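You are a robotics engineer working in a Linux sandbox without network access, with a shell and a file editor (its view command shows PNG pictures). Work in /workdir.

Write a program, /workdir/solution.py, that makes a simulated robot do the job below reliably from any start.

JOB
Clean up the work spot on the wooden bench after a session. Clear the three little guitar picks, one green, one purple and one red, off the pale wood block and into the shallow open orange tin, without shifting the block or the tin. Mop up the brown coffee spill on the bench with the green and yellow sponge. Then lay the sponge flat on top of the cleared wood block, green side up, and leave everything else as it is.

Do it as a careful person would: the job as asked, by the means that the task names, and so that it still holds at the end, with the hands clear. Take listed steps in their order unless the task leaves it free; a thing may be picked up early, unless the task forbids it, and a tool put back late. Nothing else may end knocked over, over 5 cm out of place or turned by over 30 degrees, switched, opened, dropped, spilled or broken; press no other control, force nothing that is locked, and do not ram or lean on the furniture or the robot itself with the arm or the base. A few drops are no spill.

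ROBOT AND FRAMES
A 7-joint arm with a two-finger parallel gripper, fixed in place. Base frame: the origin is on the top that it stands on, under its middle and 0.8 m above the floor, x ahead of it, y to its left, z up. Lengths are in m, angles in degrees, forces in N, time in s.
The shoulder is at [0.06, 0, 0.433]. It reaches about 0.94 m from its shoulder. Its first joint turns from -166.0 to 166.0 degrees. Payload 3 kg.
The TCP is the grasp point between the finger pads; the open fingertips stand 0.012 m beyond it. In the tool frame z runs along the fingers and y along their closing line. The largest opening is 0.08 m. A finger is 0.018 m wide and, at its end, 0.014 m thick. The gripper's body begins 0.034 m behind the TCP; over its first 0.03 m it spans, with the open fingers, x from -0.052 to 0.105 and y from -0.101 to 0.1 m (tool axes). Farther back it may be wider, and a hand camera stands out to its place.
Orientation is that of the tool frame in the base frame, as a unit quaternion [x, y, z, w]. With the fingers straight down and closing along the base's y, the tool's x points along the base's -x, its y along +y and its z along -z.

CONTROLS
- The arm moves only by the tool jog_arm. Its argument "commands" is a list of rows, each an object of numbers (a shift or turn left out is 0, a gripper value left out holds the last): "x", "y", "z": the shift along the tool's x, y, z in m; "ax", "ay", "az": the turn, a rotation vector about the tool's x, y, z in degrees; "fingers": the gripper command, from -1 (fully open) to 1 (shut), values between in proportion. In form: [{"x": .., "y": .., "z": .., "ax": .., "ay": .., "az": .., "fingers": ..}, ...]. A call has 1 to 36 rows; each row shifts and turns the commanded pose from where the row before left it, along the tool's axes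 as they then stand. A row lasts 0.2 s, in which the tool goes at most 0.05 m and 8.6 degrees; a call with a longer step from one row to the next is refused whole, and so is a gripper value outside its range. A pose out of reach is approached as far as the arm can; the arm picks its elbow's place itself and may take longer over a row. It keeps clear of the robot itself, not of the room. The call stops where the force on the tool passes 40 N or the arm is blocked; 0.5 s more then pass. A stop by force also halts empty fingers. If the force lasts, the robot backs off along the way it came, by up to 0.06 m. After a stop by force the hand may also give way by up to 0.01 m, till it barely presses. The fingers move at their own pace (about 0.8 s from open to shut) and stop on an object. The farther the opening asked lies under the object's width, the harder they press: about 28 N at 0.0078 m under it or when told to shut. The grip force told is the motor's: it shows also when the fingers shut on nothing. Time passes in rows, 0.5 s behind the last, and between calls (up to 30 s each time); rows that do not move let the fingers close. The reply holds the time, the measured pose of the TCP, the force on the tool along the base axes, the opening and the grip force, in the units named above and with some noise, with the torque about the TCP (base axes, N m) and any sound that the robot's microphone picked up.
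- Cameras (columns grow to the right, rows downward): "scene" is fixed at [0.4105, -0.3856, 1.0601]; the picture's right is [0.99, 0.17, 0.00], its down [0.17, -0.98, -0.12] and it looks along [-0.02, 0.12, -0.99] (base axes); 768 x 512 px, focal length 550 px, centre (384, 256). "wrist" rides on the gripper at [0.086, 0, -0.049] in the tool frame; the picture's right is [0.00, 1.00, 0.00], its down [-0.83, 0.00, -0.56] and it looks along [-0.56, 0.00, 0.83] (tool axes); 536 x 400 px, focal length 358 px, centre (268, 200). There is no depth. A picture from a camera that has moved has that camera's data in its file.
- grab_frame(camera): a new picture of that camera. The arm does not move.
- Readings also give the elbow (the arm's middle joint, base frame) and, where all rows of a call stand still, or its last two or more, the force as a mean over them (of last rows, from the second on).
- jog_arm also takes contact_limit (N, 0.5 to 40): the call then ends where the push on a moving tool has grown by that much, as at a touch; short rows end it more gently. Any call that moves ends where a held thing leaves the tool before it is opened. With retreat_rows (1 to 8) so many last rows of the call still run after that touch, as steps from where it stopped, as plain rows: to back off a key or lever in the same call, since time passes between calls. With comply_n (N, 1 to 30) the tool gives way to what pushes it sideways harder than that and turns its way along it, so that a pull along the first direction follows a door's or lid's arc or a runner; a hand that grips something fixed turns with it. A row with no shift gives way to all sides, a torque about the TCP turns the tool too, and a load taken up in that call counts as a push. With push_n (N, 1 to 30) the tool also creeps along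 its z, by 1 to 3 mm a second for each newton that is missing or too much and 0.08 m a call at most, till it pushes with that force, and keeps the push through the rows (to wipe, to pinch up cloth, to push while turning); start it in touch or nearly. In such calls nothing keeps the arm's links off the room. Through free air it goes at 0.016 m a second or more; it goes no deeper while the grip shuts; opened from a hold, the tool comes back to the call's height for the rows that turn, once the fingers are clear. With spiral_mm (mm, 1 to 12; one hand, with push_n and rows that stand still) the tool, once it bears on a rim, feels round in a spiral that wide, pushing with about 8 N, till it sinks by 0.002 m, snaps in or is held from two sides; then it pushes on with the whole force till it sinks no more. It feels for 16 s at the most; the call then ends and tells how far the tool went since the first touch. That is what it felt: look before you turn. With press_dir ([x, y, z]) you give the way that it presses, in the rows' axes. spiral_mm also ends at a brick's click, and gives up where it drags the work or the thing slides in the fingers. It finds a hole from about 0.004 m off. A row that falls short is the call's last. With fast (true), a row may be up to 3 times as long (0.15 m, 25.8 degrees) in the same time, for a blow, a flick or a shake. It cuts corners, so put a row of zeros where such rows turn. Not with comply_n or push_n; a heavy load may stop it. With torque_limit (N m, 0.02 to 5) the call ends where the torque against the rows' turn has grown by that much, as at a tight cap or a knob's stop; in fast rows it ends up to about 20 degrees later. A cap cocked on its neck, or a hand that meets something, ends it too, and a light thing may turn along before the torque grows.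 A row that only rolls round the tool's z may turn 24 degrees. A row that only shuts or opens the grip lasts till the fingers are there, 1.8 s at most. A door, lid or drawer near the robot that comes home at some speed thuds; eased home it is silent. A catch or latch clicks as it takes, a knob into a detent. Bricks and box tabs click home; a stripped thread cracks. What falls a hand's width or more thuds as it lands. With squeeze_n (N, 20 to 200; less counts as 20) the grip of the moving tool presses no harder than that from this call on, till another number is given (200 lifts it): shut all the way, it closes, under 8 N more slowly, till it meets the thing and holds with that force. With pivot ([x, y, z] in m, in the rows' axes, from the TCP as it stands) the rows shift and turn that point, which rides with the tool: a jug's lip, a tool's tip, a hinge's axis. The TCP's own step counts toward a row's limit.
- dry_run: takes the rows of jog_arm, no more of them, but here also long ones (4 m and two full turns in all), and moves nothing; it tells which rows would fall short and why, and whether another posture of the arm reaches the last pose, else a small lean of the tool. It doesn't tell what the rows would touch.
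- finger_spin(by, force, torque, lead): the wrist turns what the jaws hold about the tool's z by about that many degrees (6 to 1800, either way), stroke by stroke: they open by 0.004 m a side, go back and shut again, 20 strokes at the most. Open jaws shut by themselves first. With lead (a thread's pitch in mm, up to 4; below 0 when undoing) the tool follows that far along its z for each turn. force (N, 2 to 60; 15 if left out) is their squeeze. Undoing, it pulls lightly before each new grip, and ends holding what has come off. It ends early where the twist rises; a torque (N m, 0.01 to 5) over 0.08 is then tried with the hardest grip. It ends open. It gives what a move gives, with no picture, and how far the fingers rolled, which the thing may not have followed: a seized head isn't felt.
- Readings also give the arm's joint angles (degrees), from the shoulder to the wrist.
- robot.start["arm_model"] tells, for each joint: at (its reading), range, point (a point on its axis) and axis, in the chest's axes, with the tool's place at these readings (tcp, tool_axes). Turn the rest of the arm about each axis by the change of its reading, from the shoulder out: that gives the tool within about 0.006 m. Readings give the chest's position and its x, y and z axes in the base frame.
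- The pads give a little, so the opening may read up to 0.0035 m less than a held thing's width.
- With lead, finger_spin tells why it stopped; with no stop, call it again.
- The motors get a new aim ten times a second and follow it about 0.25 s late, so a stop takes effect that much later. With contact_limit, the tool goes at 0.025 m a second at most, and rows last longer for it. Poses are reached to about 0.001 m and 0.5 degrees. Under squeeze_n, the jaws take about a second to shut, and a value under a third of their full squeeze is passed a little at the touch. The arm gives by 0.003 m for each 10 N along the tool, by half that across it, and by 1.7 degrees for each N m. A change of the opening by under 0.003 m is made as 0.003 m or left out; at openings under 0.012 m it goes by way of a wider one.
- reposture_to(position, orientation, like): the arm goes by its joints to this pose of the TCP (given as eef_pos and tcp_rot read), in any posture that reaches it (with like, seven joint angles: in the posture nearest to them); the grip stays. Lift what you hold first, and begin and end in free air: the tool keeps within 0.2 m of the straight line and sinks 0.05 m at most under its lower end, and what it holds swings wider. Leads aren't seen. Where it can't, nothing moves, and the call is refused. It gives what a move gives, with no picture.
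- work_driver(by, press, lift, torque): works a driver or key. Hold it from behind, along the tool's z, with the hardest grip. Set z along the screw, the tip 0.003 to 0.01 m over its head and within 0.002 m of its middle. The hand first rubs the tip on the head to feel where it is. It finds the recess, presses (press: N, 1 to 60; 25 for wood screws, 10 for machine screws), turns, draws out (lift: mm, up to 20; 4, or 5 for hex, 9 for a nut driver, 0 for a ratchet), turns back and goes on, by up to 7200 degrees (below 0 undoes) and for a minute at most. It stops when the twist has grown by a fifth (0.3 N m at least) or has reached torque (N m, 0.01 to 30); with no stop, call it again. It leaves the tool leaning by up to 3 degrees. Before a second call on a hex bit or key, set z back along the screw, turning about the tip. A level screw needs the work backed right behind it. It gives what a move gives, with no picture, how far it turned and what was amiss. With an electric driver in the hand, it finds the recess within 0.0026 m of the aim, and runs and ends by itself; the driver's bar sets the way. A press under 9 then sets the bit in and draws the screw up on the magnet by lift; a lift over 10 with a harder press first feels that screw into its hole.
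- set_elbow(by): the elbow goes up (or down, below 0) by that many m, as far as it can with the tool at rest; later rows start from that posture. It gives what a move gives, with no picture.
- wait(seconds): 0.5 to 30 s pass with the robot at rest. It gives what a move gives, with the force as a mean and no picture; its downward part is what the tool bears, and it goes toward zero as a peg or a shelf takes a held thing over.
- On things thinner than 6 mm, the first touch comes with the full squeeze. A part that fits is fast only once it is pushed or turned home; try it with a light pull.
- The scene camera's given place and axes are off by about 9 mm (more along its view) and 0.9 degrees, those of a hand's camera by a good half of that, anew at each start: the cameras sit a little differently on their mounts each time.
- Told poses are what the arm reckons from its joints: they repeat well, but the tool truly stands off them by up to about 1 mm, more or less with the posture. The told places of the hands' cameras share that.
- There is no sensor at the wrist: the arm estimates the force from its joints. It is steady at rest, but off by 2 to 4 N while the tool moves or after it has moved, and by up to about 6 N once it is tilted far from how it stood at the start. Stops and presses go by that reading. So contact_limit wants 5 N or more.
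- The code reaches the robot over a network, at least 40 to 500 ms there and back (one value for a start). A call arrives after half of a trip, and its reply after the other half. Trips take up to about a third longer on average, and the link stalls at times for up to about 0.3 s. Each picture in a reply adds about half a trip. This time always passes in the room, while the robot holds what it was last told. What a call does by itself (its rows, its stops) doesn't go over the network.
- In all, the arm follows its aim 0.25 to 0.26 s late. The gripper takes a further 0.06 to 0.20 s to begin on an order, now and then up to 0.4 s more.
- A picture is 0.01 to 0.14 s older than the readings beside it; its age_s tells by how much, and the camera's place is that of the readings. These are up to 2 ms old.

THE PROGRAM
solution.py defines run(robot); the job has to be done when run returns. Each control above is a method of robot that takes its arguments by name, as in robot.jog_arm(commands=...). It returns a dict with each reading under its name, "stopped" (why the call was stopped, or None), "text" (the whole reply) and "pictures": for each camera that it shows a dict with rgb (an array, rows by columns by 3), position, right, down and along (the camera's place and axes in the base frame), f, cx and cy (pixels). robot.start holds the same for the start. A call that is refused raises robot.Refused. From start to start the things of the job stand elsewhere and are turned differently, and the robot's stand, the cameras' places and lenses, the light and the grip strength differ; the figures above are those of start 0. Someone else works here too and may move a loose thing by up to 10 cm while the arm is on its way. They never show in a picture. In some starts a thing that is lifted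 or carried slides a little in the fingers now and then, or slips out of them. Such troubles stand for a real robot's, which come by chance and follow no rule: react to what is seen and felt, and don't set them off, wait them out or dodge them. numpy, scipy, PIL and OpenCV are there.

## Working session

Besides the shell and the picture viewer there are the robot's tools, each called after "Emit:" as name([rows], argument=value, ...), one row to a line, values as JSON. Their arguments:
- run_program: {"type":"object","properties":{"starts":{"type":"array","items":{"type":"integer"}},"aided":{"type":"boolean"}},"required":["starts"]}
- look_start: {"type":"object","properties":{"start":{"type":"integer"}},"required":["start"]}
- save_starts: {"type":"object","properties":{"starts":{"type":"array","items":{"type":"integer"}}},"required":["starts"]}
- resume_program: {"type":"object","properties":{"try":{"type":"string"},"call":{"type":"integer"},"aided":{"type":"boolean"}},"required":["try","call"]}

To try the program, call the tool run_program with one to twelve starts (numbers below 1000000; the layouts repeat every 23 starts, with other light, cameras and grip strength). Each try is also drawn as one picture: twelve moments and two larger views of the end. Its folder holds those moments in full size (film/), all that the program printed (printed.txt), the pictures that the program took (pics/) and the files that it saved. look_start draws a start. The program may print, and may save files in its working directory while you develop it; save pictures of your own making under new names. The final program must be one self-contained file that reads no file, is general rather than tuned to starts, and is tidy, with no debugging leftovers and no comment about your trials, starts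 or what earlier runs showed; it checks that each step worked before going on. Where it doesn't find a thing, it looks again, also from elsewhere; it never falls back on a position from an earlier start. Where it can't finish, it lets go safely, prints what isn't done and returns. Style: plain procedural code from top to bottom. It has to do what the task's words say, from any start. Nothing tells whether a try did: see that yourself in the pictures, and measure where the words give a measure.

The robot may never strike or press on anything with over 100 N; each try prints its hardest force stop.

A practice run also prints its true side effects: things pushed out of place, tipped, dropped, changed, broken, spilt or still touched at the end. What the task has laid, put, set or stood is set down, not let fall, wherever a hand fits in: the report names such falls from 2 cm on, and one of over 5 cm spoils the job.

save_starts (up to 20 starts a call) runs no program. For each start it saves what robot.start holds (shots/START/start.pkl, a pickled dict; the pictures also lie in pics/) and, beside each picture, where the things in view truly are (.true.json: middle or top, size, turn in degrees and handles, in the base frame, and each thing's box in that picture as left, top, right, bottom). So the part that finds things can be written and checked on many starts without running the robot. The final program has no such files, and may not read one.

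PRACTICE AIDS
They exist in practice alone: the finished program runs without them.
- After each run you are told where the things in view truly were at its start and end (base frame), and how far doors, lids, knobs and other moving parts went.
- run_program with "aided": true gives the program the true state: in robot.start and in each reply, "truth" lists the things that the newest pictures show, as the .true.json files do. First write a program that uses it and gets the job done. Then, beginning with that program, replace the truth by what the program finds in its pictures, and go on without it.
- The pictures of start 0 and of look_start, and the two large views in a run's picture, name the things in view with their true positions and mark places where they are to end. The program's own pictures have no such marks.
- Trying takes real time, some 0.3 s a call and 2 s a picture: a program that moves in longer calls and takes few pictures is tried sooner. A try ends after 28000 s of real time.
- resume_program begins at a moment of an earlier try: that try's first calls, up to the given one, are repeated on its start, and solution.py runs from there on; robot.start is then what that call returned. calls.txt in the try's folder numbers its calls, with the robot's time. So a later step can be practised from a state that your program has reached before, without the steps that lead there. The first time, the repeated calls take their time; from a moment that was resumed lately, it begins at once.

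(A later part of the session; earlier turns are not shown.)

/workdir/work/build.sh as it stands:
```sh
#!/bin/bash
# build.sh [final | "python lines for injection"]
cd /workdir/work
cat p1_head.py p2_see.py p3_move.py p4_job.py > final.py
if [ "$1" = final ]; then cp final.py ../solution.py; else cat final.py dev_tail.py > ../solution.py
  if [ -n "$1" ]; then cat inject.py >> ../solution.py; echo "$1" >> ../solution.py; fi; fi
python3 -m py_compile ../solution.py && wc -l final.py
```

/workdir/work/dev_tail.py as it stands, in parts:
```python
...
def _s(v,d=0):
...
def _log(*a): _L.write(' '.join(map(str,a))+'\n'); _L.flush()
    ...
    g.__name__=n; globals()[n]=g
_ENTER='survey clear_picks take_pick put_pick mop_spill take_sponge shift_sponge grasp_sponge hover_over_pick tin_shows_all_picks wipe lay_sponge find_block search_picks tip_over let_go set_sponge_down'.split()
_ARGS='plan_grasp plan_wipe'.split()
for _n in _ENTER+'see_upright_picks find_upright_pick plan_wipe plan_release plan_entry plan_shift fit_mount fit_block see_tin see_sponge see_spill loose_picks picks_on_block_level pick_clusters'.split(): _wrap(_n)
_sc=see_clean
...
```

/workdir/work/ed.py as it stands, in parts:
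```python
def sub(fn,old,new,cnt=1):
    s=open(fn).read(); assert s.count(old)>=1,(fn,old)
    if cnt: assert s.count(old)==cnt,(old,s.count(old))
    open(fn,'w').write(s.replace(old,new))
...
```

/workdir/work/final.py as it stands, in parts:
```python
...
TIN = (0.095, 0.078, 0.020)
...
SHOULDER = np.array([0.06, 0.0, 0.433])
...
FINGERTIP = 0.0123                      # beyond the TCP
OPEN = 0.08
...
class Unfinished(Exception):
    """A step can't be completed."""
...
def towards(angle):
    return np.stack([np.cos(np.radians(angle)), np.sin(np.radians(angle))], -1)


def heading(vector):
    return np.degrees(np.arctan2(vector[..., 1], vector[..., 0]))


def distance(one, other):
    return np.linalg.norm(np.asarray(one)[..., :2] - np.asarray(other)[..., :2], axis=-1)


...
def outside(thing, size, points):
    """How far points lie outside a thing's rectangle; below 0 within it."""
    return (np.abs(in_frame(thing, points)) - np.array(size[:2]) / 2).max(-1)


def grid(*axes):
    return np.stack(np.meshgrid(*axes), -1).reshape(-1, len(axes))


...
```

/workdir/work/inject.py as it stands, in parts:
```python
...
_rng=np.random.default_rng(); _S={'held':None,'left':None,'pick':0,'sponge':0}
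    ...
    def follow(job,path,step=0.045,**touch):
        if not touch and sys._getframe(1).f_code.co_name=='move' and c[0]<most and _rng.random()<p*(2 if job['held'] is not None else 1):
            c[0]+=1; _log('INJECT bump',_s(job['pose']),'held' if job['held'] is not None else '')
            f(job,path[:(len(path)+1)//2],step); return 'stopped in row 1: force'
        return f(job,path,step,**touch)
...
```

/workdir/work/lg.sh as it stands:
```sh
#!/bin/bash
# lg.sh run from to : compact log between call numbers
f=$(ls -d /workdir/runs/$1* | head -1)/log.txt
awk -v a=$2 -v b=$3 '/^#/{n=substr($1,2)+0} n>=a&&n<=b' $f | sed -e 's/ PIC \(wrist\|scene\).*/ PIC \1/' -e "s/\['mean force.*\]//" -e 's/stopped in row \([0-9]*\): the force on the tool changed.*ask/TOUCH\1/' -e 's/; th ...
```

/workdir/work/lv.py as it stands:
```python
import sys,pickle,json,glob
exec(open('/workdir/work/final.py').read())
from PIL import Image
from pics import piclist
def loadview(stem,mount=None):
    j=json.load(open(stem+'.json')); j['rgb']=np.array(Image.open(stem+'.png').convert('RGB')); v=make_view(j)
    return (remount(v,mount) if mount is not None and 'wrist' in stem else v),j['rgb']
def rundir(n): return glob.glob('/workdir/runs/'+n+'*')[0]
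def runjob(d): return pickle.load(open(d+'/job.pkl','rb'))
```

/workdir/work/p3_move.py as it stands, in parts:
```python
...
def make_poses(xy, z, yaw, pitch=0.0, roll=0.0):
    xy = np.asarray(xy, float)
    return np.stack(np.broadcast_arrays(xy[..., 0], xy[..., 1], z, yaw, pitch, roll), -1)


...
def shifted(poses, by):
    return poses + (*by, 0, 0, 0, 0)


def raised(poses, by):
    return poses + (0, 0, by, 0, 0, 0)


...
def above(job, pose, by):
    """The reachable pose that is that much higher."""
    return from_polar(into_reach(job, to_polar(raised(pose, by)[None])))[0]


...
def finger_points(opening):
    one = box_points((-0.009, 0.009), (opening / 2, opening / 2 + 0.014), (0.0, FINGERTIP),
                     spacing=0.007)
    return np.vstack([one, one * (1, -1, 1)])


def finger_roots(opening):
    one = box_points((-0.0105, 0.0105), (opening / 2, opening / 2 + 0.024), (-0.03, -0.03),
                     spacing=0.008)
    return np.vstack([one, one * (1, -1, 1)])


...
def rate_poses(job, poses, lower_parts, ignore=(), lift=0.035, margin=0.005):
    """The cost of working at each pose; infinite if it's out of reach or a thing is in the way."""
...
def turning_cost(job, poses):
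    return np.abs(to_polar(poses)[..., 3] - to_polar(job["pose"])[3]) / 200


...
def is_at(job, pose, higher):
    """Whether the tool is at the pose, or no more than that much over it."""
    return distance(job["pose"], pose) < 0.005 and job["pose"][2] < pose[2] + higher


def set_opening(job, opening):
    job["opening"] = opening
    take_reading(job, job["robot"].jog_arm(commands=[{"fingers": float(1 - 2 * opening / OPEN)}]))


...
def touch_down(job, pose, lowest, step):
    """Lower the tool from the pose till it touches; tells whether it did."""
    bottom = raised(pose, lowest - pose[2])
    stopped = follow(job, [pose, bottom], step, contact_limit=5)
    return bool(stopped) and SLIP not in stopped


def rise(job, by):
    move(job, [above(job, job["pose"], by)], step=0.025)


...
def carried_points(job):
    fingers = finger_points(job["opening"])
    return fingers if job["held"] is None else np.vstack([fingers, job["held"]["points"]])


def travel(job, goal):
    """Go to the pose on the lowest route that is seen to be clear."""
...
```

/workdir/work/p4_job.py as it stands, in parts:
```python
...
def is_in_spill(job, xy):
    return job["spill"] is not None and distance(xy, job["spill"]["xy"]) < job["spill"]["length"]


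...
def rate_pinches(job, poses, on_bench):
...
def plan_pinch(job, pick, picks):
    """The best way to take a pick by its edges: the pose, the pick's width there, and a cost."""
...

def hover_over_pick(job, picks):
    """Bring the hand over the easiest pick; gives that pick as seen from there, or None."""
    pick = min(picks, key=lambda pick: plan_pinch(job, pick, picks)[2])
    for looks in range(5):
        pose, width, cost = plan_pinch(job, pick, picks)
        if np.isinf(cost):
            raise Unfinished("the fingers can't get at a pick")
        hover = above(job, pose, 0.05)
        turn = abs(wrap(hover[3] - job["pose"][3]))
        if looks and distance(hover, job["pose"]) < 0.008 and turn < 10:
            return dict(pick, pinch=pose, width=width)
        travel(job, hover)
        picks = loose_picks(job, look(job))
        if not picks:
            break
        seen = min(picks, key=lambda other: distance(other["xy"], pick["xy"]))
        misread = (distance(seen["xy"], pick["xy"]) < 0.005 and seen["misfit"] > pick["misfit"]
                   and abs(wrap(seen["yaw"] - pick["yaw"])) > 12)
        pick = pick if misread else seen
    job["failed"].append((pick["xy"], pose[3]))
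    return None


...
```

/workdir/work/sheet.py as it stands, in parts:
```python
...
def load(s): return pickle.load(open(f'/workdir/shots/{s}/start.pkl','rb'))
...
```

```bash
cd /workdir/work; python3 summ.py 044; for r in 044_start248 044_start271; do echo $r; grep -n "held thing left" ../runs/$r/log.txt | cut -c1-200; done; ./lg.sh 044_start271 100 229 150 | cut -c1-170 | grep -v "^#.*repo" | tail -60
```

```text
044_start248 (12.7) h P h P h P slip@147 <heard: thud>@147 h P slip@168 <heard: thud>@168 h P slip@193 h P notin@247 G shift@259 shift@260 W c.87/.87 c.97/.97 B (12.4) D wz0.020
044_start271 (13.1) h P h P h P slip@148 COUNT SEARCH B (12.9) h 
044_start248
211:#147 repo 0  t214.0 [0.2812, 0.2425, 0.2797] y20 p0 F [0.4, -0.3, 0.7] op 0.0197 g 0.0 q [49, -23, -1, 168, -1, 34, -151] the held thing left the tool; the commanded pose is now the measured o  ['
245:#168 jog_ 6  t246.7 [0.2802, 0.2387, 0.2796] y-14 p0 F [0.4, 1.0, -1.0] op 0.0189 g 0.0 q [44, -23, 4, 169, 3, 34, -120] stopped in row 6: the held thing left the tool; the commanded pose is   ['h
279:#193 jog_ 2  t284.7 [0.279, 0.2349, 0.0419] y251 p0 F [0.4, -0.8, 0.6] op 0.0214 g 0.1 q [47, 36, -1, 159, -3, -14, -22] stopped in row 2: the held thing left the tool; the commanded pose is   
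377:#259 jog_ 1  t383.9 [0.6116, 0.0387, 0.0236] y205 p25 F [-0.7, 0.9, 1.6] op 0.036 g 7.0 q [9, 54, -4, 98, -6, 51, -13] stopped in row 1: the held thing left the tool; the commanded pose is   ['mea
379:#260 jog_ 2  t385.2 [0.6113, 0.0388, 0.0499] y205 p25 F [0.6, 1.7, 1.0] op 0.0354 g 7.6 q [10, 51, -4, 100, -6, 53, -13] stopped in row 2: the held thing left the tool; the commanded pose is   
044_start271
212:#148 jog_ 5  t206.1 [0.1833, 0.2296, 0.0662] y233 p28 F [-3.8, 0.8, -1.3] op 0.0213 g 0.2 q [52, 27, 6, 156, 0, 25, 6] stopped in row 5: the held thing left the tool; the commanded pose is   
#143 2  t197.8 [0.3837,0.1341,0.0878] y-67 p0 F [0.3,0.9,-2.0] op 0.0233 g 19.4 q [24,25,-1,159,-1,-4,-89]   
  = take_pick  -> None
>> put_pick
  = plan_release  -> [0.1289,0.2748,0.0299,233.0645,35.0,0.0]
  = plan_entry  -> [0.183,0.2276,0.06,233.0645,35.0,0.0]
#144 1  t199.3 [0.3836,0.134,0.0877] y-67 p-0 F [-0.8,0.9,0.9] op 0.0233 g 19.4 q [22,25,0,159,-2,-5,-90]   
#148 5  t206.1 [0.1833,0.2296,0.0662] y233 p28 F [-3.8,0.8,-1.3] op 0.0213 g 0.2 q [52,27,6,156,0,25,6] stopped in row 5: the held thing left the tool
#149 1  t207.0 [0.1823,0.2274,0.0599] y233 p35 F [-4.2,1.3,0.6] op 0.0215 g 0.0 q [52,30,6,151,0,34,5]   
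  = put_pick  -> None
#150 1  t208.4 [0.1823,0.2275,0.0599] y233 p35 F [-4.0,1.4,0.5] op 0.0796 g 0.0 q [52,30,6,151,0,34,5]   
#151 3  t210.6 [0.1828,0.2268,0.1646] y233 p35 F [-4.6,0.6,0.1] op 0.0796 g 0.0 q [50,8,10,157,3,50,4]   
#154 PIC wrist
  = loose_picks  -> []
>> tin_shows_all_picks
#155 3  t215.4 [0.3627,0.1253,0.2794] y193 p0 F [-2.0,1.5,-1.4] op 0.0796 g 0.1 q [21,-23,2,168,1,34,8]   
#163 4  t227.6 [0.126,0.2905,0.1305] y50 p-0 F [-1.1,1.4,0.2] op 0.0796 g 0.0 q [78,12,-1,171,-3,-2,-150]   
#164 PIC wrist
  = see_tin  -> {xy:[0.1078,0.2673],yaw:128.1,z:0,mf:0.9703}
#165 3  t229.3 [0.1307,0.3094,0.2253] y50 p0 F [-1.9,2.3,0.1] op 0.0796 g 0.1 q [76,-13,1,171,1,21,-153]   
#174 1  t242.9 [0.0343,0.3173,0.2006] y180 p0 F [-1.5,2.2,2.0] op 0.0796 g 0.1 q [90,-6,6,171,2,15,93]   
#175 PIC wrist
#176 1  t244.2 [0.0335,0.3171,0.2248] y180 p0 F [-2.5,0.9,-0.6] op 0.0796 g 0.0 q [90,-12,6,171,4,21,92]   
#180 2  t250.4 [0.1249,0.3036,0.16] y270 p-0 F [-0.5,1.7,1.0] op 0.0796 g 0.2 q [76,4,2,171,-2,5,-11]   
#181 PIC wrist
#182 2  t252.1 [0.1266,0.3106,0.2258] y270 p-0 F [-1.3,2.5,-0.5] op 0.0796 g 0.0 q [75,-13,4,171,2,21,-13]   
#186 1  t257.9 [0.188,0.291,0.2004] y0 p0 F [-1.2,0.9,-0.1] op 0.0796 g 0.1 q [67,-6,-1,171,-2,15,-113]   
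#187 PIC wrist
  = tin_shows_all_picks  -> False
>> search_picks
>> find_block
#188 1  t259.2 [0.1878,0.29,0.2247] y0 p0 F [-0.2,1.1,0.3] op 0.0796 g 0.2 q [67,-12,-1,171,-1,21,-113]   
#192 PIC wrist
#199 PIC wrist
  = fit_block  -> {xy:[0.3818,0.1312],yaw:-1,z:0,score:12.95}
  = find_block  -> True
#200 2  t276.6 [0.3817,0.186,0.2802] y108 p0 F [-1.2,0.5,-0.8] op 0.0796 g 0.0 q [28,-15,2,161,1,34,102]   
#206 2  t284.4 [0.2104,0.2804,0.2005] y242 p0 F [-1.4,1.0,0.5] op 0.0796 g 0.0 q [60,-6,1,170,0,16,1]   
#207 PIC wrist
  = loose_picks  -> [{yaw:335.1,z:0,mf:0.1842,colour:purple,on_wood:True,xy:[0.194,0.2413]},{yaw:330.8,z:0,mf:1.382,colour:purple,on_wood:True,xy:[0.5
#208 1  t286.4 [0.2105,0.2802,0.2253] y242 p-0 F [-0.8,-0.2,-0.2] op 0.0796 g 0.1 q [61,-12,1,171,1,21,-1]   
#212 3  t292.5 [0.1805,0.2739,0.1308] y151 p-0 F [-1.5,1.8,-1.0] op 0.0796 g 0.0 q [66,12,-2,171,-6,-3,100]   
#213 PIC wrist
  = loose_picks  -> [{yaw:334.6,z:0,mf:0.1914,colour:purple,on_wood:True,xy:[0.1938,0.2408]}]
  = search_picks  -> [{yaw:334.6,z:0,mf:0.1914,colour:purple,on_wood:True,xy:[0.1938,0.2408]}]
>> hover_over_pick
  = pinch purple [[0.1994,0.2485,0.0123,405.5581,0.0,0.0],0.02458,3.666] skew 19
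  = pinch purple [[0.1994,0.2485,0.0123,405.5581,0.0,0.0],0.02458,3.666] skew 19
#214 1  t294.7 [0.18,0.2731,0.1308] y151 p-0 F [-1.5,0.8,-1.2] op 0.0796 g 0.1 q [66,12,-2,171,-6,-3,100]   
#223 2  t308.9 [0.1996,0.2484,0.0622] y46 p0 F [-0.4,-0.2,-0.2] op 0.0796 g 0.1 q [63,31,-3,166,-4,-18,-161]   
#224 PIC wrist
  = loose_picks  -> [{yaw:346.1,z:0,mf:0.1665,colour:purple,on_wood:True,xy:[0.2102,0.2007]}]
  = pinch purple [[0.212,0.206,0.0123,417.0591,0.0,0.0],0.02458,2.433] skew 19
#225 1  t310.9 [0.1993,0.248,0.0873] y46 p0 F [-0.9,1.9,-1.4] op 0.0796 g 0.1 q [63,24,-3,169,-4,-14,-161]   
#227 1  t313.1 [0.2121,0.2057,0.063] y57 p0 F [-1.2,0.6,1.5] op 0.0796 g 0.0 q [55,32,-2,170,-3,-23,-181]   
#228 PIC wrist
  = loose_picks  -> [{yaw:351.2,z:0,mf:0.1621,colour:purple,on_wood:True,xy:[0.226,0.1646]}]
  = pinch purple [[0.2256,0.1622,0.0123,352.1663,0.0,0.0],0.03,inf] skew 89
>> let_go
#229 7  t316.3 [0.2489,0.2554,0.1998] y57 p0 F [-1.0,0.5,-1.2] op 0.0796 g 0.1 q [47,-6,8,171,3,15,-186]   
  = let_go  -> None
```

View /workdir/runs/044_start271/film.png

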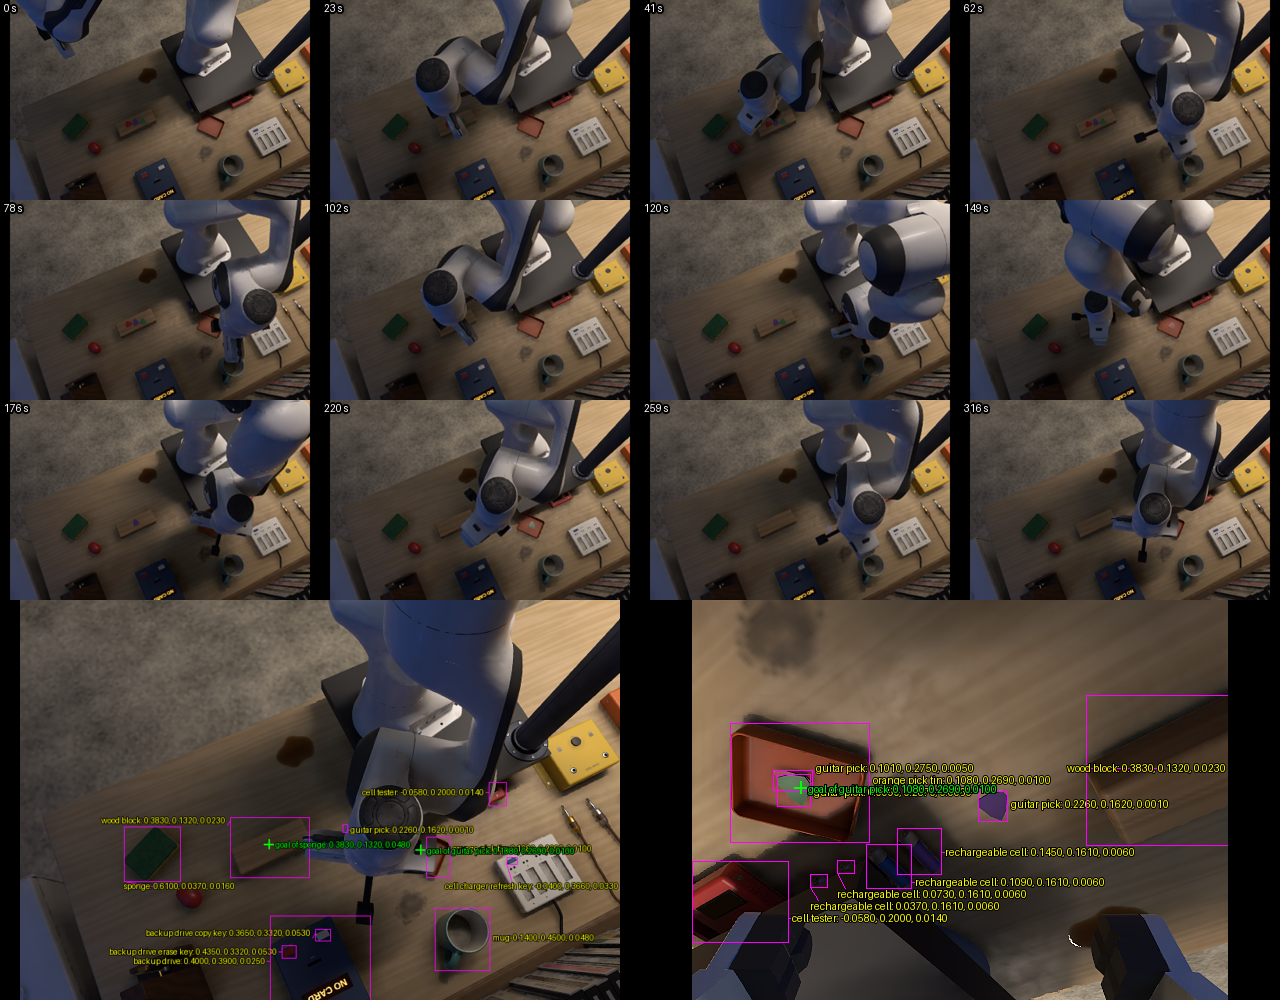

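```bash
cd /workdir/work; cat slips2.py; python3 slips2.py 2>&1 | tail -50 | cut -c1-200
```

```text
import re,glob,pickle,numpy as np,sys
tot=0;over=0;n=0;zs=[]
for d in sorted(sum((glob.glob('../runs/%s*'%a) for a in sys.argv[1:]),[])):
    try: L=open(d+'/log.txt').read().split('\n'); job=pickle.load(open(d+'/job.pkl','rb'))
    except Exception: continue
    if any('INJECT drop' in l for l in L) or job['tin'] is None: continue
    n+=1; held=None; k=0; tin=job['tin']; last=None
    for l in L:
        m=re.match(r'#(\d+) .* t([\d.]+) \[([-\d.]+), ([-\d.]+), ([-\d.]+)\].* op ([\d.]+) g ([-\d.]+)',l)
        if not m: continue
        t,x,y,z,op,g=map(float,m.groups()[1:])
        a=np.radians(tin['yaw']); dx,dy=x-tin['xy'][0],y-tin['xy'][1]; out=max(abs(dx*np.cos(a)+dy*np.sin(a))-.0475,abs(-dx*np.sin(a)+dy*np.cos(a))-.039)
        if held and op<.033: tot+=t-last; over+=(t-last)*(out<.005 and z>.066)
        last=t
        if g>2 and op>.01 and held is None: held=(t,op,g); k+=1
        if held and g<2:
            if op<held[1]+.003: print(d[8:],'%s#%d after %.0fs z%.2f grip %.1f, %.0f mm outside tin, call %s %s'%('SPONGE' if held[1]>.032 else 'pick',k,t-held[0],z,held[2],out*1000,m[1],l.split()[1]))
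            elif op<.045: zs.append(t-held[0])
            held=None
print(n,'runs; carry s/pick %.1f; share of carry high over tin %.2f'%(np.mean(zs),over/tot))
numpy/_core/fromnumeric.py:3860: RuntimeWarning: Mean of empty slice.
  return _methods._mean(a, axis=axis, dtype=dtype,
numpy/_core/_methods.py:144: RuntimeWarning: invalid value encountered in scalar divide
  ret = ret.dtype.type(ret / rcount)
Traceback (most recent call last):
  File "/workdir/work/slips2.py", line 20, in <module>
    print(n,'runs; carry s/pick %.1f; share of carry high over tin %.2f'%(np.mean(zs),over/tot))
                                                                                      ~~~~^~~~
ZeroDivisionError: division by zero
```

```bash
cd /workdir/work; python3 slips2.py 01 02 03 04 2>&1 | tail -50 | cut -c1-200; python3 - <<'E'
import glob,re,collections
# pinch details for slipped picks
for d in sorted(glob.glob('../runs/04*')+glob.glob('../runs/03[5-9]*')):
    try: L=open(d+'/log.txt').read().split('\n')
    except: continue
    if any('INJECT drop' in l for l in L): continue
    p=None
    for i,l in enumerate(L):
        if '= pinch' in l: p=l.split()[2]+' '+l.split()[-1]
        m=re.search(r'op ([\d.]+) g ([-\d.]+)',l)
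        if m and 'held thing left' in l and float(m[1])<.03: print(d[8:],int(d.split('start')[1])%23,p,l[:90])
E
```

```text
012_start0 pick#3 after 3s z0.13 grip 9.0, -24 mm outside tin, call 63 jog_
018_start60 pick#2 after 2s z0.09 grip 7.1, 133 mm outside tin, call 72 jog_
021_start106 pick#3 after 13s z0.02 grip 12.5, -25 mm outside tin, call 119 jog_
022_start117 pick#2 after 4s z0.13 grip 12.5, 78 mm outside tin, call 76 repo
032_start1132 pick#1 after 30s z0.08 grip 11.7, -4 mm outside tin, call 67 jog_
032_start1132 pick#2 after 5s z0.13 grip 15.0, 137 mm outside tin, call 102 repo
033_start1103 pick#1 after 1s z0.08 grip 7.8, 47 mm outside tin, call 41 jog_
034_start1081 pick#1 after 2s z0.09 grip 10.3, 179 mm outside tin, call 42 jog_
039_start1131 pick#3 after 4s z0.13 grip 10.0, 110 mm outside tin, call 117 repo
039_start206 pick#3 after 1s z0.09 grip 10.0, 58 mm outside tin, call 124 jog_
040_start212 pick#1 after 15s z0.21 grip 7.7, 52 mm outside tin, call 66 repo
040_start214 pick#3 after 2s z0.13 grip 18.0, 47 mm outside tin, call 100 jog_
040_start220 pick#1 after 5s z0.22 grip 6.8, -10 mm outside tin, call 44 repo
041_start225 pick#2 after 12s z0.12 grip 17.0, -24 mm outside tin, call 106 jog_
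043_start225 pick#3 after 1s z0.09 grip 17.3, 229 mm outside tin, call 148 jog_
043_start225 pick#4 after 6s z0.28 grip 18.3, 129 mm outside tin, call 163 repo
044_start248 pick#3 after 8s z0.28 grip 13.8, 83 mm outside tin, call 147 repo
044_start248 pick#4 after 4s z0.28 grip 17.3, 82 mm outside tin, call 168 jog_
044_start248 pick#5 after 1s z0.04 grip 14.1, 84 mm outside tin, call 193 jog_
044_start271 pick#3 after 9s z0.07 grip 19.4, 29 mm outside tin, call 148 jog_
130 runs; carry s/pick 16.8; share of carry high over tin 0.37
039_start1131 4 red 23 #117 repo 0  t179.3 [0.3394, 0.2332, 0.1299] y238 p-0 F [0.0, -0.4, 0.1] op 0.0207 g 0.1 q
040_start212 5 red 19 #66 repo 0  t95.5 [0.2901, 0.2195, 0.2147] y-12 p0 F [0.3, 0.6, -1.2] op 0.0207 g 0.0 q [4
040_start220 13 purple 23 #44 repo 0  t62.5 [0.3136, 0.2459, 0.2152] y-13 p0 F [0.4, -0.8, 1.1] op 0.0209 g 0.1 q [4
041_start225 18 green 23 #106 jog_ 6  t147.1 [0.0993, 0.2927, 0.1192] y98 p0 F [-0.8, 0.9, -0.4] op 0.0191 g 0.0 q 
043_start225 18 purple 23 #163 repo 0  t218.3 [0.3296, 0.2209, 0.2795] y-65 p0 F [-2.0, 0.4, -0.4] op 0.0187 g 0.1 q
043_start225 18 purple 23 #239 jog_ 1  t322.8 [0.611, 0.0382, 0.0251] y206 p-12 F [0.5, -0.8, 3.8] op 0.0277 g 13.8 
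044_start248 18 purple 23 #147 repo 0  t214.0 [0.2812, 0.2425, 0.2797] y20 p0 F [0.4, -0.3, 0.7] op 0.0197 g 0.0 q [
044_start248 18 purple 13 #168 jog_ 6  t246.7 [0.2802, 0.2387, 0.2796] y-14 p0 F [0.4, 1.0, -1.0] op 0.0189 g 0.0 q 
044_start248 18 purple 23 #193 jog_ 2  t284.7 [0.279, 0.2349, 0.0419] y251 p0 F [0.4, -0.8, 0.6] op 0.0214 g 0.1 q [
044_start271 18 purple 23 #148 jog_ 5  t206.1 [0.1833, 0.2296, 0.0662] y233 p28 F [-3.8, 0.8, -1.3] op 0.0213 g 0.2 
```

```bash
cd /workdir/work; cat > grips.py <<'E'
import re,glob,pickle,numpy as np,sys,collections
rows=[]
for d in sorted(sum((glob.glob('../runs/%s*'%a) for a in sys.argv[1:]),[])):
    try: L=open(d+'/log.txt').read().split('\n')
    except Exception: continue
    if any('INJECT drop' in l for l in L) or not any('take_pick' in l for l in L): continue
    held=None; p=('?',0); s=int(d.split('start')[1])
    for l in L:
        if '= pinch' in l: p=(l.split()[2],int(l.split()[-1]))
        m=re.match(r'#(\d+) .* t([\d.]+) \[([-\d.]+), ([-\d.]+), ([-\d.]+)\].* op ([\d.]+) g ([-\d.]+)',l)
        if not m: continue
        t,x,y,z,op,g=map(float,m.groups()[1:])
        if g>2 and .01<op<.031 and held is None: held=[t,op,g,p,[]]
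        if held and g>2: held[4].append((op,g))
        if held and g<2:
            rows.append((d[8:],s,s%23,held[3][0],held[3][1],held[1],held[2],t-held[0],op<held[1]+.003,held[4])); held=None
pickle.dump(rows,open('grips.pkl','wb'))
g=np.array([r[6] for r in rows]); sl=np.array([r[8] for r in rows]); T=np.array([r[7] for r in rows])
for lo,hi in ((2,7),(7,9),(9,11),(11,13),(13,15),(15,17),(17,30)):
    k=(g>=lo)&(g<hi); print(lo,hi,k.sum(),sl[k].sum(),'%.0f s'%T[k].sum())
by=collections.defaultdict(list)
for r in rows: by[r[2]].append(r)
for k in sorted(by): print(k,len(by[k]),sum(r[8] for r in by[k]),'carry %.0f'%np.mean([r[7] for r in by[k] if not r[8]]),' '.join('%d:%.0f'%(s,np.median([r[6] for r in by[k] if r[1]==s])) for s in sorted({r[1] for r in by[k]})))
sk=np.array([r[4] for r in rows])
for lo,hi in ((0,10),(10,20),(20,26),(26,60),(60,91)):
    k=(sk>=lo)&(sk<hi); print('skew',lo,hi,k.sum(),sl[k].sum())
E
python3 grips.py 01 02 03 04
```

```text
2 7 8 1 116 s
7 9 74 3 1223 s
9 11 100 4 1650 s
11 13 115 3 1929 s
13 15 52 2 973 s
15 17 38 1 644 s
17 30 18 6 221 s
0 22 2 carry 17 0:8 46:11 115:16 230:10 1081:10 1127:15
1 12 0 carry 18 47:16 116:10 231:9 254:16
2 16 1 carry 16 2:8 117:12 232:12 255:15 1129:13
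3 18 0 carry 18 26:12 49:10 118:8 233:10 1084:8 1107:11
4 26 1 carry 18 50:10 211:12 234:13 1131:10
5 27 3 carry 21 5:12 212:8 235:13 1017:9 1040:10 1063:13 1132:12
6 12 0 carry 15 52:9 213:16 236:7 1133:9
7 10 1 carry 13 7:11 214:18 237:12
8 18 0 carry 15 8:14 54:9 100:11 215:16 238:8
9 12 0 carry 18 55:8 101:13 216:10 239:12
10 18 0 carry 16 10:7 102:15 217:15 1137:13
11 12 0 carry 18 57:12 103:12 218:13 1115:12
12 24 0 carry 15 12:16 104:10 219:16 1047:10 1139:12
13 15 1 carry 17 36:8 59:13 105:17 220:7 1071:17
14 16 2 carry 22 60:10 106:15 221:9
15 12 0 carry 21 15:11 107:14 222:13 1004:9
16 17 0 carry 19 62:8 108:10 200:9 223:8
17 12 0 carry 17 17:8 109:11 224:11 1121:8
18 33 7 carry 21 18:13 110:7 225:15 248:14 271:19
19 12 0 carry 15 65:15 111:16 226:8 249:8
20 21 0 carry 15 66:12 112:12 227:12 250:14 1101:12 1124:12
21 16 0 carry 14 67:19 113:9 228:14 1056:10
22 24 2 carry 14 22:12 114:11 206:9 229:12 1103:7
skew 0 10 0 0
skew 10 20 17 2
skew 20 26 366 15
skew 26 60 9 1
skew 60 91 13 2
```

```bash
cd /workdir/work; python3 - <<'E'
import pickle
R=pickle.load(open('grips.pkl','rb'))
for r in R:
    if r[8] or r[6]>=16: print(r[0],r[2],r[3],r[4],'SLIP' if r[8] else 'ok  ','%.0fs'%r[7],' '.join('%.1f/%.0f'%(o*1000,g) for o,g in r[9][:14]))
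E
```

```text
012_start0 0 red 23 SLIP 3s 23.8/9 23.8/9
012_start12 12 purple 23 ok   11s 23.4/17 23.4/16 23.4/16 23.4/16 23.4/16 23.4/16
016_start12 12 red 23 ok   19s 23.4/16 23.4/16 23.4/16 23.5/17 23.5/17 23.5/16 23.5/16 23.5/16 23.5/16 23.5/17 23.5/17 23.5/16 23.5/16
016_start12 12 purple 23 ok   18s 23.4/16 23.4/16 23.4/16 23.4/16 23.4/17 23.4/16 23.4/16 23.4/16 23.4/16 23.4/16 23.4/16
017_start47 1 purple 23 ok   26s 23.4/16 23.4/15 23.4/16 23.4/16 23.4/15 23.4/16 23.4/16 23.4/16 23.4/16 23.4/15 23.4/16 23.4/16 23.4/15 23.4/16
018_start60 14 green 27 SLIP 2s 23.8/7
018_start67 21 green 23 ok   15s 23.2/19 23.2/19 23.2/19 23.2/19 23.2/19 23.2/19 23.2/19 23.2/19
018_start67 21 red 23 ok   17s 23.2/19 23.2/19 23.2/19 23.2/18 23.2/19 23.2/19 23.2/19 23.2/19 23.2/19 23.2/19
021_start105 13 purple 23 ok   19s 23.4/16 23.4/16 23.4/16 23.4/17 23.4/16 23.4/17 23.4/16 23.4/16 23.4/16 23.4/17 23.4/16 23.4/17 23.4/16 23.4/16
021_start105 13 red 23 ok   13s 23.4/17 23.4/17 23.4/17 23.4/17 23.4/17 23.4/17 23.4/17 23.4/16 23.4/18 23.4/17
021_start105 13 green 23 ok   18s 23.4/17 23.4/18 23.4/17 23.4/17 23.4/18 23.4/17 23.4/18 23.4/18 23.4/18 23.4/18 23.4/18 23.4/17 23.4/18 23.4/18
021_start106 14 purple 23 SLIP 13s 23.1/12 23.1/13 23.1/13 23.1/13 23.1/13 23.1/12 23.1/13 23.1/13 23.1/13 23.1/13
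022_start111 19 green 23 ok   14s 23.4/16 23.4/16 23.4/17 23.4/17 23.4/17 23.4/17 23.4/17 23.4/16 23.4/17 23.4/17 23.4/16 23.4/17
022_start111 19 red 23 ok   16s 23.4/17 23.4/17 23.4/16 23.4/16 23.4/16 23.4/16 23.4/16 23.4/16 23.4/17 23.4/16 23.4/16 23.4/16 23.4/16
022_start115 0 green 23 ok   15s 23.4/19 23.4/19 23.4/19 23.4/19 23.4/19 23.4/19 23.4/19 23.4/20 23.4/20 23.4/19 23.4/19
022_start115 0 red 23 ok   21s 23.4/16 23.4/16 23.4/16 23.4/16 23.4/15 23.4/15 23.4/16 23.4/16 23.4/15 23.4/15 23.4/15 23.4/16 23.4/15 23.4/16
022_start117 2 green 89 SLIP 4s 28.9/12 28.9/12 28.9/12
032_start1071 13 purple 23 ok   18s 23.4/17 23.4/18 23.4/17 23.4/17 23.4/17 23.4/18 23.4/17 23.4/17 23.4/18 23.4/17 23.4/18 23.4/17 23.4/17 23.4/18
032_start1071 13 green 23 ok   18s 23.4/18 23.4/18 23.4/17 23.4/17 23.4/17 23.4/17 23.4/18 23.4/18 23.4/18 23.4/17 23.4/17 23.4/17 23.4/17
032_start1132 5 red 23 SLIP 30s 23.5/12 23.5/12 23.5/12 23.5/12 23.5/12 23.5/12 23.5/11 23.5/12 23.5/11 23.5/12 23.5/12 23.5/12 23.5/12 23.5/12
032_start1132 5 purple 89 SLIP 5s 29.4/15 29.4/16 29.4/16
033_start1103 22 red 21 SLIP 1s 23.8/8
034_start1081 0 red 23 SLIP 2s 23.6/10
039_start1131 4 red 23 SLIP 4s 23.7/10 23.7/10 23.7/11
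039_start206 22 purple 23 SLIP 1s 23.8/10
040_start212 5 red 19 SLIP 15s 23.8/8 23.8/8 23.6/8 23.8/7 23.8/8 23.8/8 23.8/8 23.6/8 23.8/8 23.6/7 23.8/8
040_start213 6 purple 23 ok   18s 23.4/16 23.4/16 23.4/17 23.4/16 23.4/16 23.4/17 23.4/16 23.4/16 23.4/16 23.4/16 23.4/16 23.4/17 23.4/16
040_start213 6 green 23 ok   11s 23.4/16 23.4/16 23.4/17 23.4/16 23.4/16 23.4/16 23.4/17 23.4/16
040_start213 6 red 23 ok   13s 23.4/17 23.4/17 23.4/16 23.4/16 23.4/16 23.4/16 23.4/16 23.4/16
040_start214 7 red 23 ok   14s 23.2/18 23.2/18 23.2/18 23.2/18 23.2/18 23.2/19 23.2/18 23.2/19 23.2/19
040_start214 7 green 23 SLIP 2s 23.2/18 23.2/18
040_start214 7 green 23 ok   2s 23.2/18
040_start215 8 green 23 ok   20s 23.4/16 23.4/17 23.4/17 23.4/17 23.4/17 23.4/17 23.4/17 23.4/17 23.4/17 23.4/16 23.4/17
040_start219 12 green 23 ok   16s 23.5/17 23.5/16 23.5/16 23.5/16 23.5/17 23.5/16 23.5/16 23.5/16
040_start220 13 purple 23 SLIP 5s 23.7/7 23.7/7 23.7/6 23.7/7
041_start225 18 green 23 SLIP 12s 23.8/17 23.8/17 23.8/17 23.8/17 23.8/17 23.8/17 23.8/17 23.8/17 23.0/16
042_start254 1 red 23 ok   14s 23.4/17 23.4/17 23.4/17 23.4/16 23.4/16 23.4/16 23.4/17 23.4/16 23.4/17
042_start254 1 purple 23 ok   16s 23.4/16 23.4/16 23.4/17 23.4/17 23.4/16 23.4/17 23.4/16 23.4/17 23.4/16
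043_start225 18 purple 23 SLIP 1s 23.4/17
043_start225 18 purple 23 SLIP 6s 23.4/18 23.4/19 23.4/18 23.4/18
044_start248 18 red 23 ok   27s 23.4/17 23.4/17 23.4/17 23.4/17 23.4/17 23.4/17 23.4/17 23.4/17 23.4/17 23.4/17 23.4/17 23.4/17 23.4/17 23.4/17
044_start248 18 purple 23 SLIP 8s 23.5/14 23.5/13 23.5/14 23.5/14 23.5/14
044_start248 18 purple 13 SLIP 4s 23.4/17 23.4/17
044_start248 18 purple 23 SLIP 1s 23.5/14
044_start271 18 red 23 ok   26s 23.3/18 23.3/19 23.3/19 23.3/19 23.3/19 23.3/19 23.3/19 23.3/19 23.3/19 23.3/19 23.3/19 23.3/19 23.3/18 23.3/19
044_start271 18 green 23 ok   16s 23.3/19 23.3/19 23.3/19 23.3/19 23.3/19 23.3/18 23.3/19 23.3/19 23.3/19 23.3/19
044_start271 18 purple 23 SLIP 9s 23.3/19 23.3/19 23.3/19 23.3/19 23.3/20 23.3/19
```

```bash
cd /workdir/work; cat inject.py | head -60; cat ed.py
```

```text
# ---- dev only: drops and wrong beliefs, to exercise the recovery
_rng=np.random.default_rng(); _S={'held':None,'left':None,'pick':0,'sponge':0}
_get=_R.__getattr__
def _ga(s,n):
    g=_get(s,n)
    def h(**k):
        job=_JOB.get('job')
        if job and n!='grab_frame' and job['held'] is not None:
            kind='sponge' if len(job['held']['points'])>20 else 'pick'
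            if job['held'] is not _S['held']:
                _S['held']=job['held']; _S['left']=int(_rng.integers(*WHEN[kind])) if _S[kind]<DROPS[kind] else None
            if _S['left'] is not None:
                _S['left']-=1
                if _S['left']<=0 and job['pose'][2]>.04:
                    _S['left']=None; _S[kind]+=1; _log('INJECT drop',kind,_s(job['pose']))
                    f=lambda o:[{'fingers':float(1-2*o/OPEN)}]
                    s._r.jog_arm(commands=f(min(OPEN,job['opening']+(.012 if kind=='pick' else .04)))); s._r.jog_arm(commands=f(job['opening']))
        return g(**k)
    return h
_R.__getattr__=_ga
def _fool(name,what,nth=1):
    f=globals()[name]; c=[0]
    def g(job,*a,**k):
        c[0]+=1
        if c[0]==nth and job[what] is not None:
            d=towards(_rng.uniform(0,360))*_rng.uniform(.05,.1); job[what]=dict(job[what],xy=job[what]['xy']+d,yaw=job[what]['yaw']+_rng.uniform(-20,20)); _log('INJECT fool',what,_s(d))
        return f(job,*a,**k)
    globals()[name]=g
def _force_search():
    global clear_picks
    f=clear_picks
    def clear_picks(job):
        r=f(job); _log('FORCED SEARCH')
        spots=[job['block']['xy']+(.02,.01),job['block']['xy'],job['tin']['xy']][1:]
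        views=[look_at(job,s,0.,.2,twists=[t]) for t,s in itertools.product((180,275,95,360),spots)]
        _log('FORCED RESULT',_s(find_upright_pick(job,views))); return r

def _bumps(p,most):
    global follow
    f=follow; c=[0]
    def follow(job,path,step=0.045,**touch):
        if not touch and sys._getframe(1).f_code.co_name=='move' and c[0]<most and _rng.random()<p*(2 if job['held'] is not None else 1):
            c[0]+=1; _log('INJECT bump',_s(job['pose']),'held' if job['held'] is not None else '')
            f(job,path[:(len(path)+1)//2],step); return 'stopped in row 1: force'
        return f(job,path,step,**touch)
import sys
def sub(fn,old,new,cnt=1):
    s=open(fn).read(); assert s.count(old)>=1,(fn,old)
    if cnt: assert s.count(old)==cnt,(old,s.count(old))
    open(fn,'w').write(s.replace(old,new))
def between(fn,a,b,new):
    s=open(fn).read(); i=s.index(a); j=s.index(b,i+1); open(fn,'w').write(s[:i]+new+s[j:])
```

```bash
cd /workdir/work; python3 - <<'E'
from ed import *
sub('p4_job.py','''def hover_over_pick(job, picks):
''','''def plan_drag(job, pick):
    """A pose of the shut fingers on a pick, and the shift that brings it to where there is room."""
    yaws, pitches = grid(np.arange(0, 360, 15), (0, -15, 15, 25, 35)).T
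    starts = make_poses(pick["xy"], FINGERTIP + 0.004, yaws, pitches)
    fingers = np.vstack([finger_points(0.0), finger_roots(0.0)])
    best, best_cost = None, np.inf
    for way, length in grid(np.arange(0, 360, 30), (0.03, 0.05, 0.08)):
        shift = length * towards(way)
        pinches = make_poses(pick["xy"] + shift, FINGERTIP, np.arange(0, 360, 15))
        strokes = np.linspace(starts, shifted(starts, shift), 4).reshape(-1, 6)
        costs = rate_poses(job, strokes, fingers, lift=0.02).reshape(4, -1).max(0)
        costs += np.abs(pitches) / 25 + turning_cost(job, starts) + length / 0.03
        costs += np.sort(rate_pinches(job, pinches, True))[6]
        costs += distance(pick["xy"] + shift, job["block"]["xy"]) / 0.05
        if costs.min() < best_cost:
            best, best_cost = (starts[np.argmin(costs)], shift), costs.min()
    if best is None or pick["z"] > 0:
        raise Unfinished("the fingers can't get at a pick")
    return best


def drag_pick(job, pick):
    """Draw a pick along the bench, with a light press of the fingertips on it."""
    start, shift = plan_drag(job, pick)
    set_opening(job, 0.0)
    travel(job, above(job, start, 0.04))
    if touch_down(job, raised(start, 0.02), FINGERTIP - 0.002, 0.002) and is_at(job, start, 0.004):
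        pressed = raised(job["pose"], -0.001)
        follow(job, [pressed, shifted(pressed, shift)], step=0.005, contact_limit=12)
    job["left_at"] = job["pose"][:2].copy()
    rise(job, 0.04)
    set_opening(job, OPEN)


def hover_over_pick(job, picks):
''')
sub('p4_job.py','''        if np.isinf(cost):
            raise Unfinished("the fingers can't get at a pick")
        hover''','''        if np.isinf(cost):
            return drag_pick(job, pick)
        hover''')
sub('dev_tail.py',"search_picks tip_over","search_picks drag_pick tip_over")
sub('dev_tail.py',"plan_entry plan_shift","plan_entry plan_drag plan_shift")
open('inject.py','a').write('''
def _near_base(times=1):
    global put_pick
    f=put_pick; c=[0]
    def put_pick(job):
        if c[0]>=times: return f(job)
        c[0]+=1
        b0=heading(job['block']['xy']-SHOULDER[:2])
        parts=carried_points(job)
        for _ in range(200):
            xy=SHOULDER[:2]+towards(b0+_rng.uniform(-25,40))*_rng.uniform(.17,.238)
            if is_in_spill(job,xy) or outside(job['tin'],TIN,xy)<.025: continue
            yaws,pit=grid(np.arange(0,360,15),(-15,15,25,35)).T
            P=make_poses(xy,.024,yaws,pit); co=rate_poses(job,P,np.vstack([parts,finger_points(.035)]))+np.abs(pit)/20
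            if co.min()<6: break
        else: _log('INJECT none'); return f(job)
        p=P[np.argmin(co)]; _log('INJECT drop near base',_s(p),distance(p,SHOULDER))
        travel(job,above(job,p,.04)); touch_down(job,raised(p,.03),p[2],.005); set_opening(job,job['opening']+.011); rise(job,.03)
''')
E
./build.sh "DROPS=dict(pick=0,sponge=0); _near_base(2)"
python3 - <<'E'
exec(open('/workdir/work/lv.py').read())
import time
job=runjob(rundir('044_start271'))
for xy in ((.226,.162),(.2,.1),(.22,0),(.19,.05),(.17,.2),(.25,-.05),(.1,.225)):
    t=time.time(); pk={'xy':np.array(xy),'z':0.,'yaw':0.,'misfit':0}
    try: r=plan_drag(job,pk); print(xy,np.round(r[0],3),np.round(r[1],3),plan_pinch(job,dict(pk,xy=pk['xy']+r[1]),[])[2],plan_pinch(job,pk,[])[2],time.time()-t)
    except Unfinished as e: print(xy,e)
E
```

```text
1765 final.py
(0.226, 0.162) the fingers can't get at a pick
(0.2, 0.1) the fingers can't get at a pick
(0.22, 0) the fingers can't get at a pick
(0.19, 0.05) the fingers can't get at a pick
(0.17, 0.2) the fingers can't get at a pick
(0.25, -0.05) [ 2.50e-01 -5.00e-02  1.60e-02  3.45e+02 -1.50e+01  0.00e+00] [0.069 0.04 ] 0.34497670868700625 inf 1.448838233947754
(0.1, 0.225) the fingers can't get at a pick
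```

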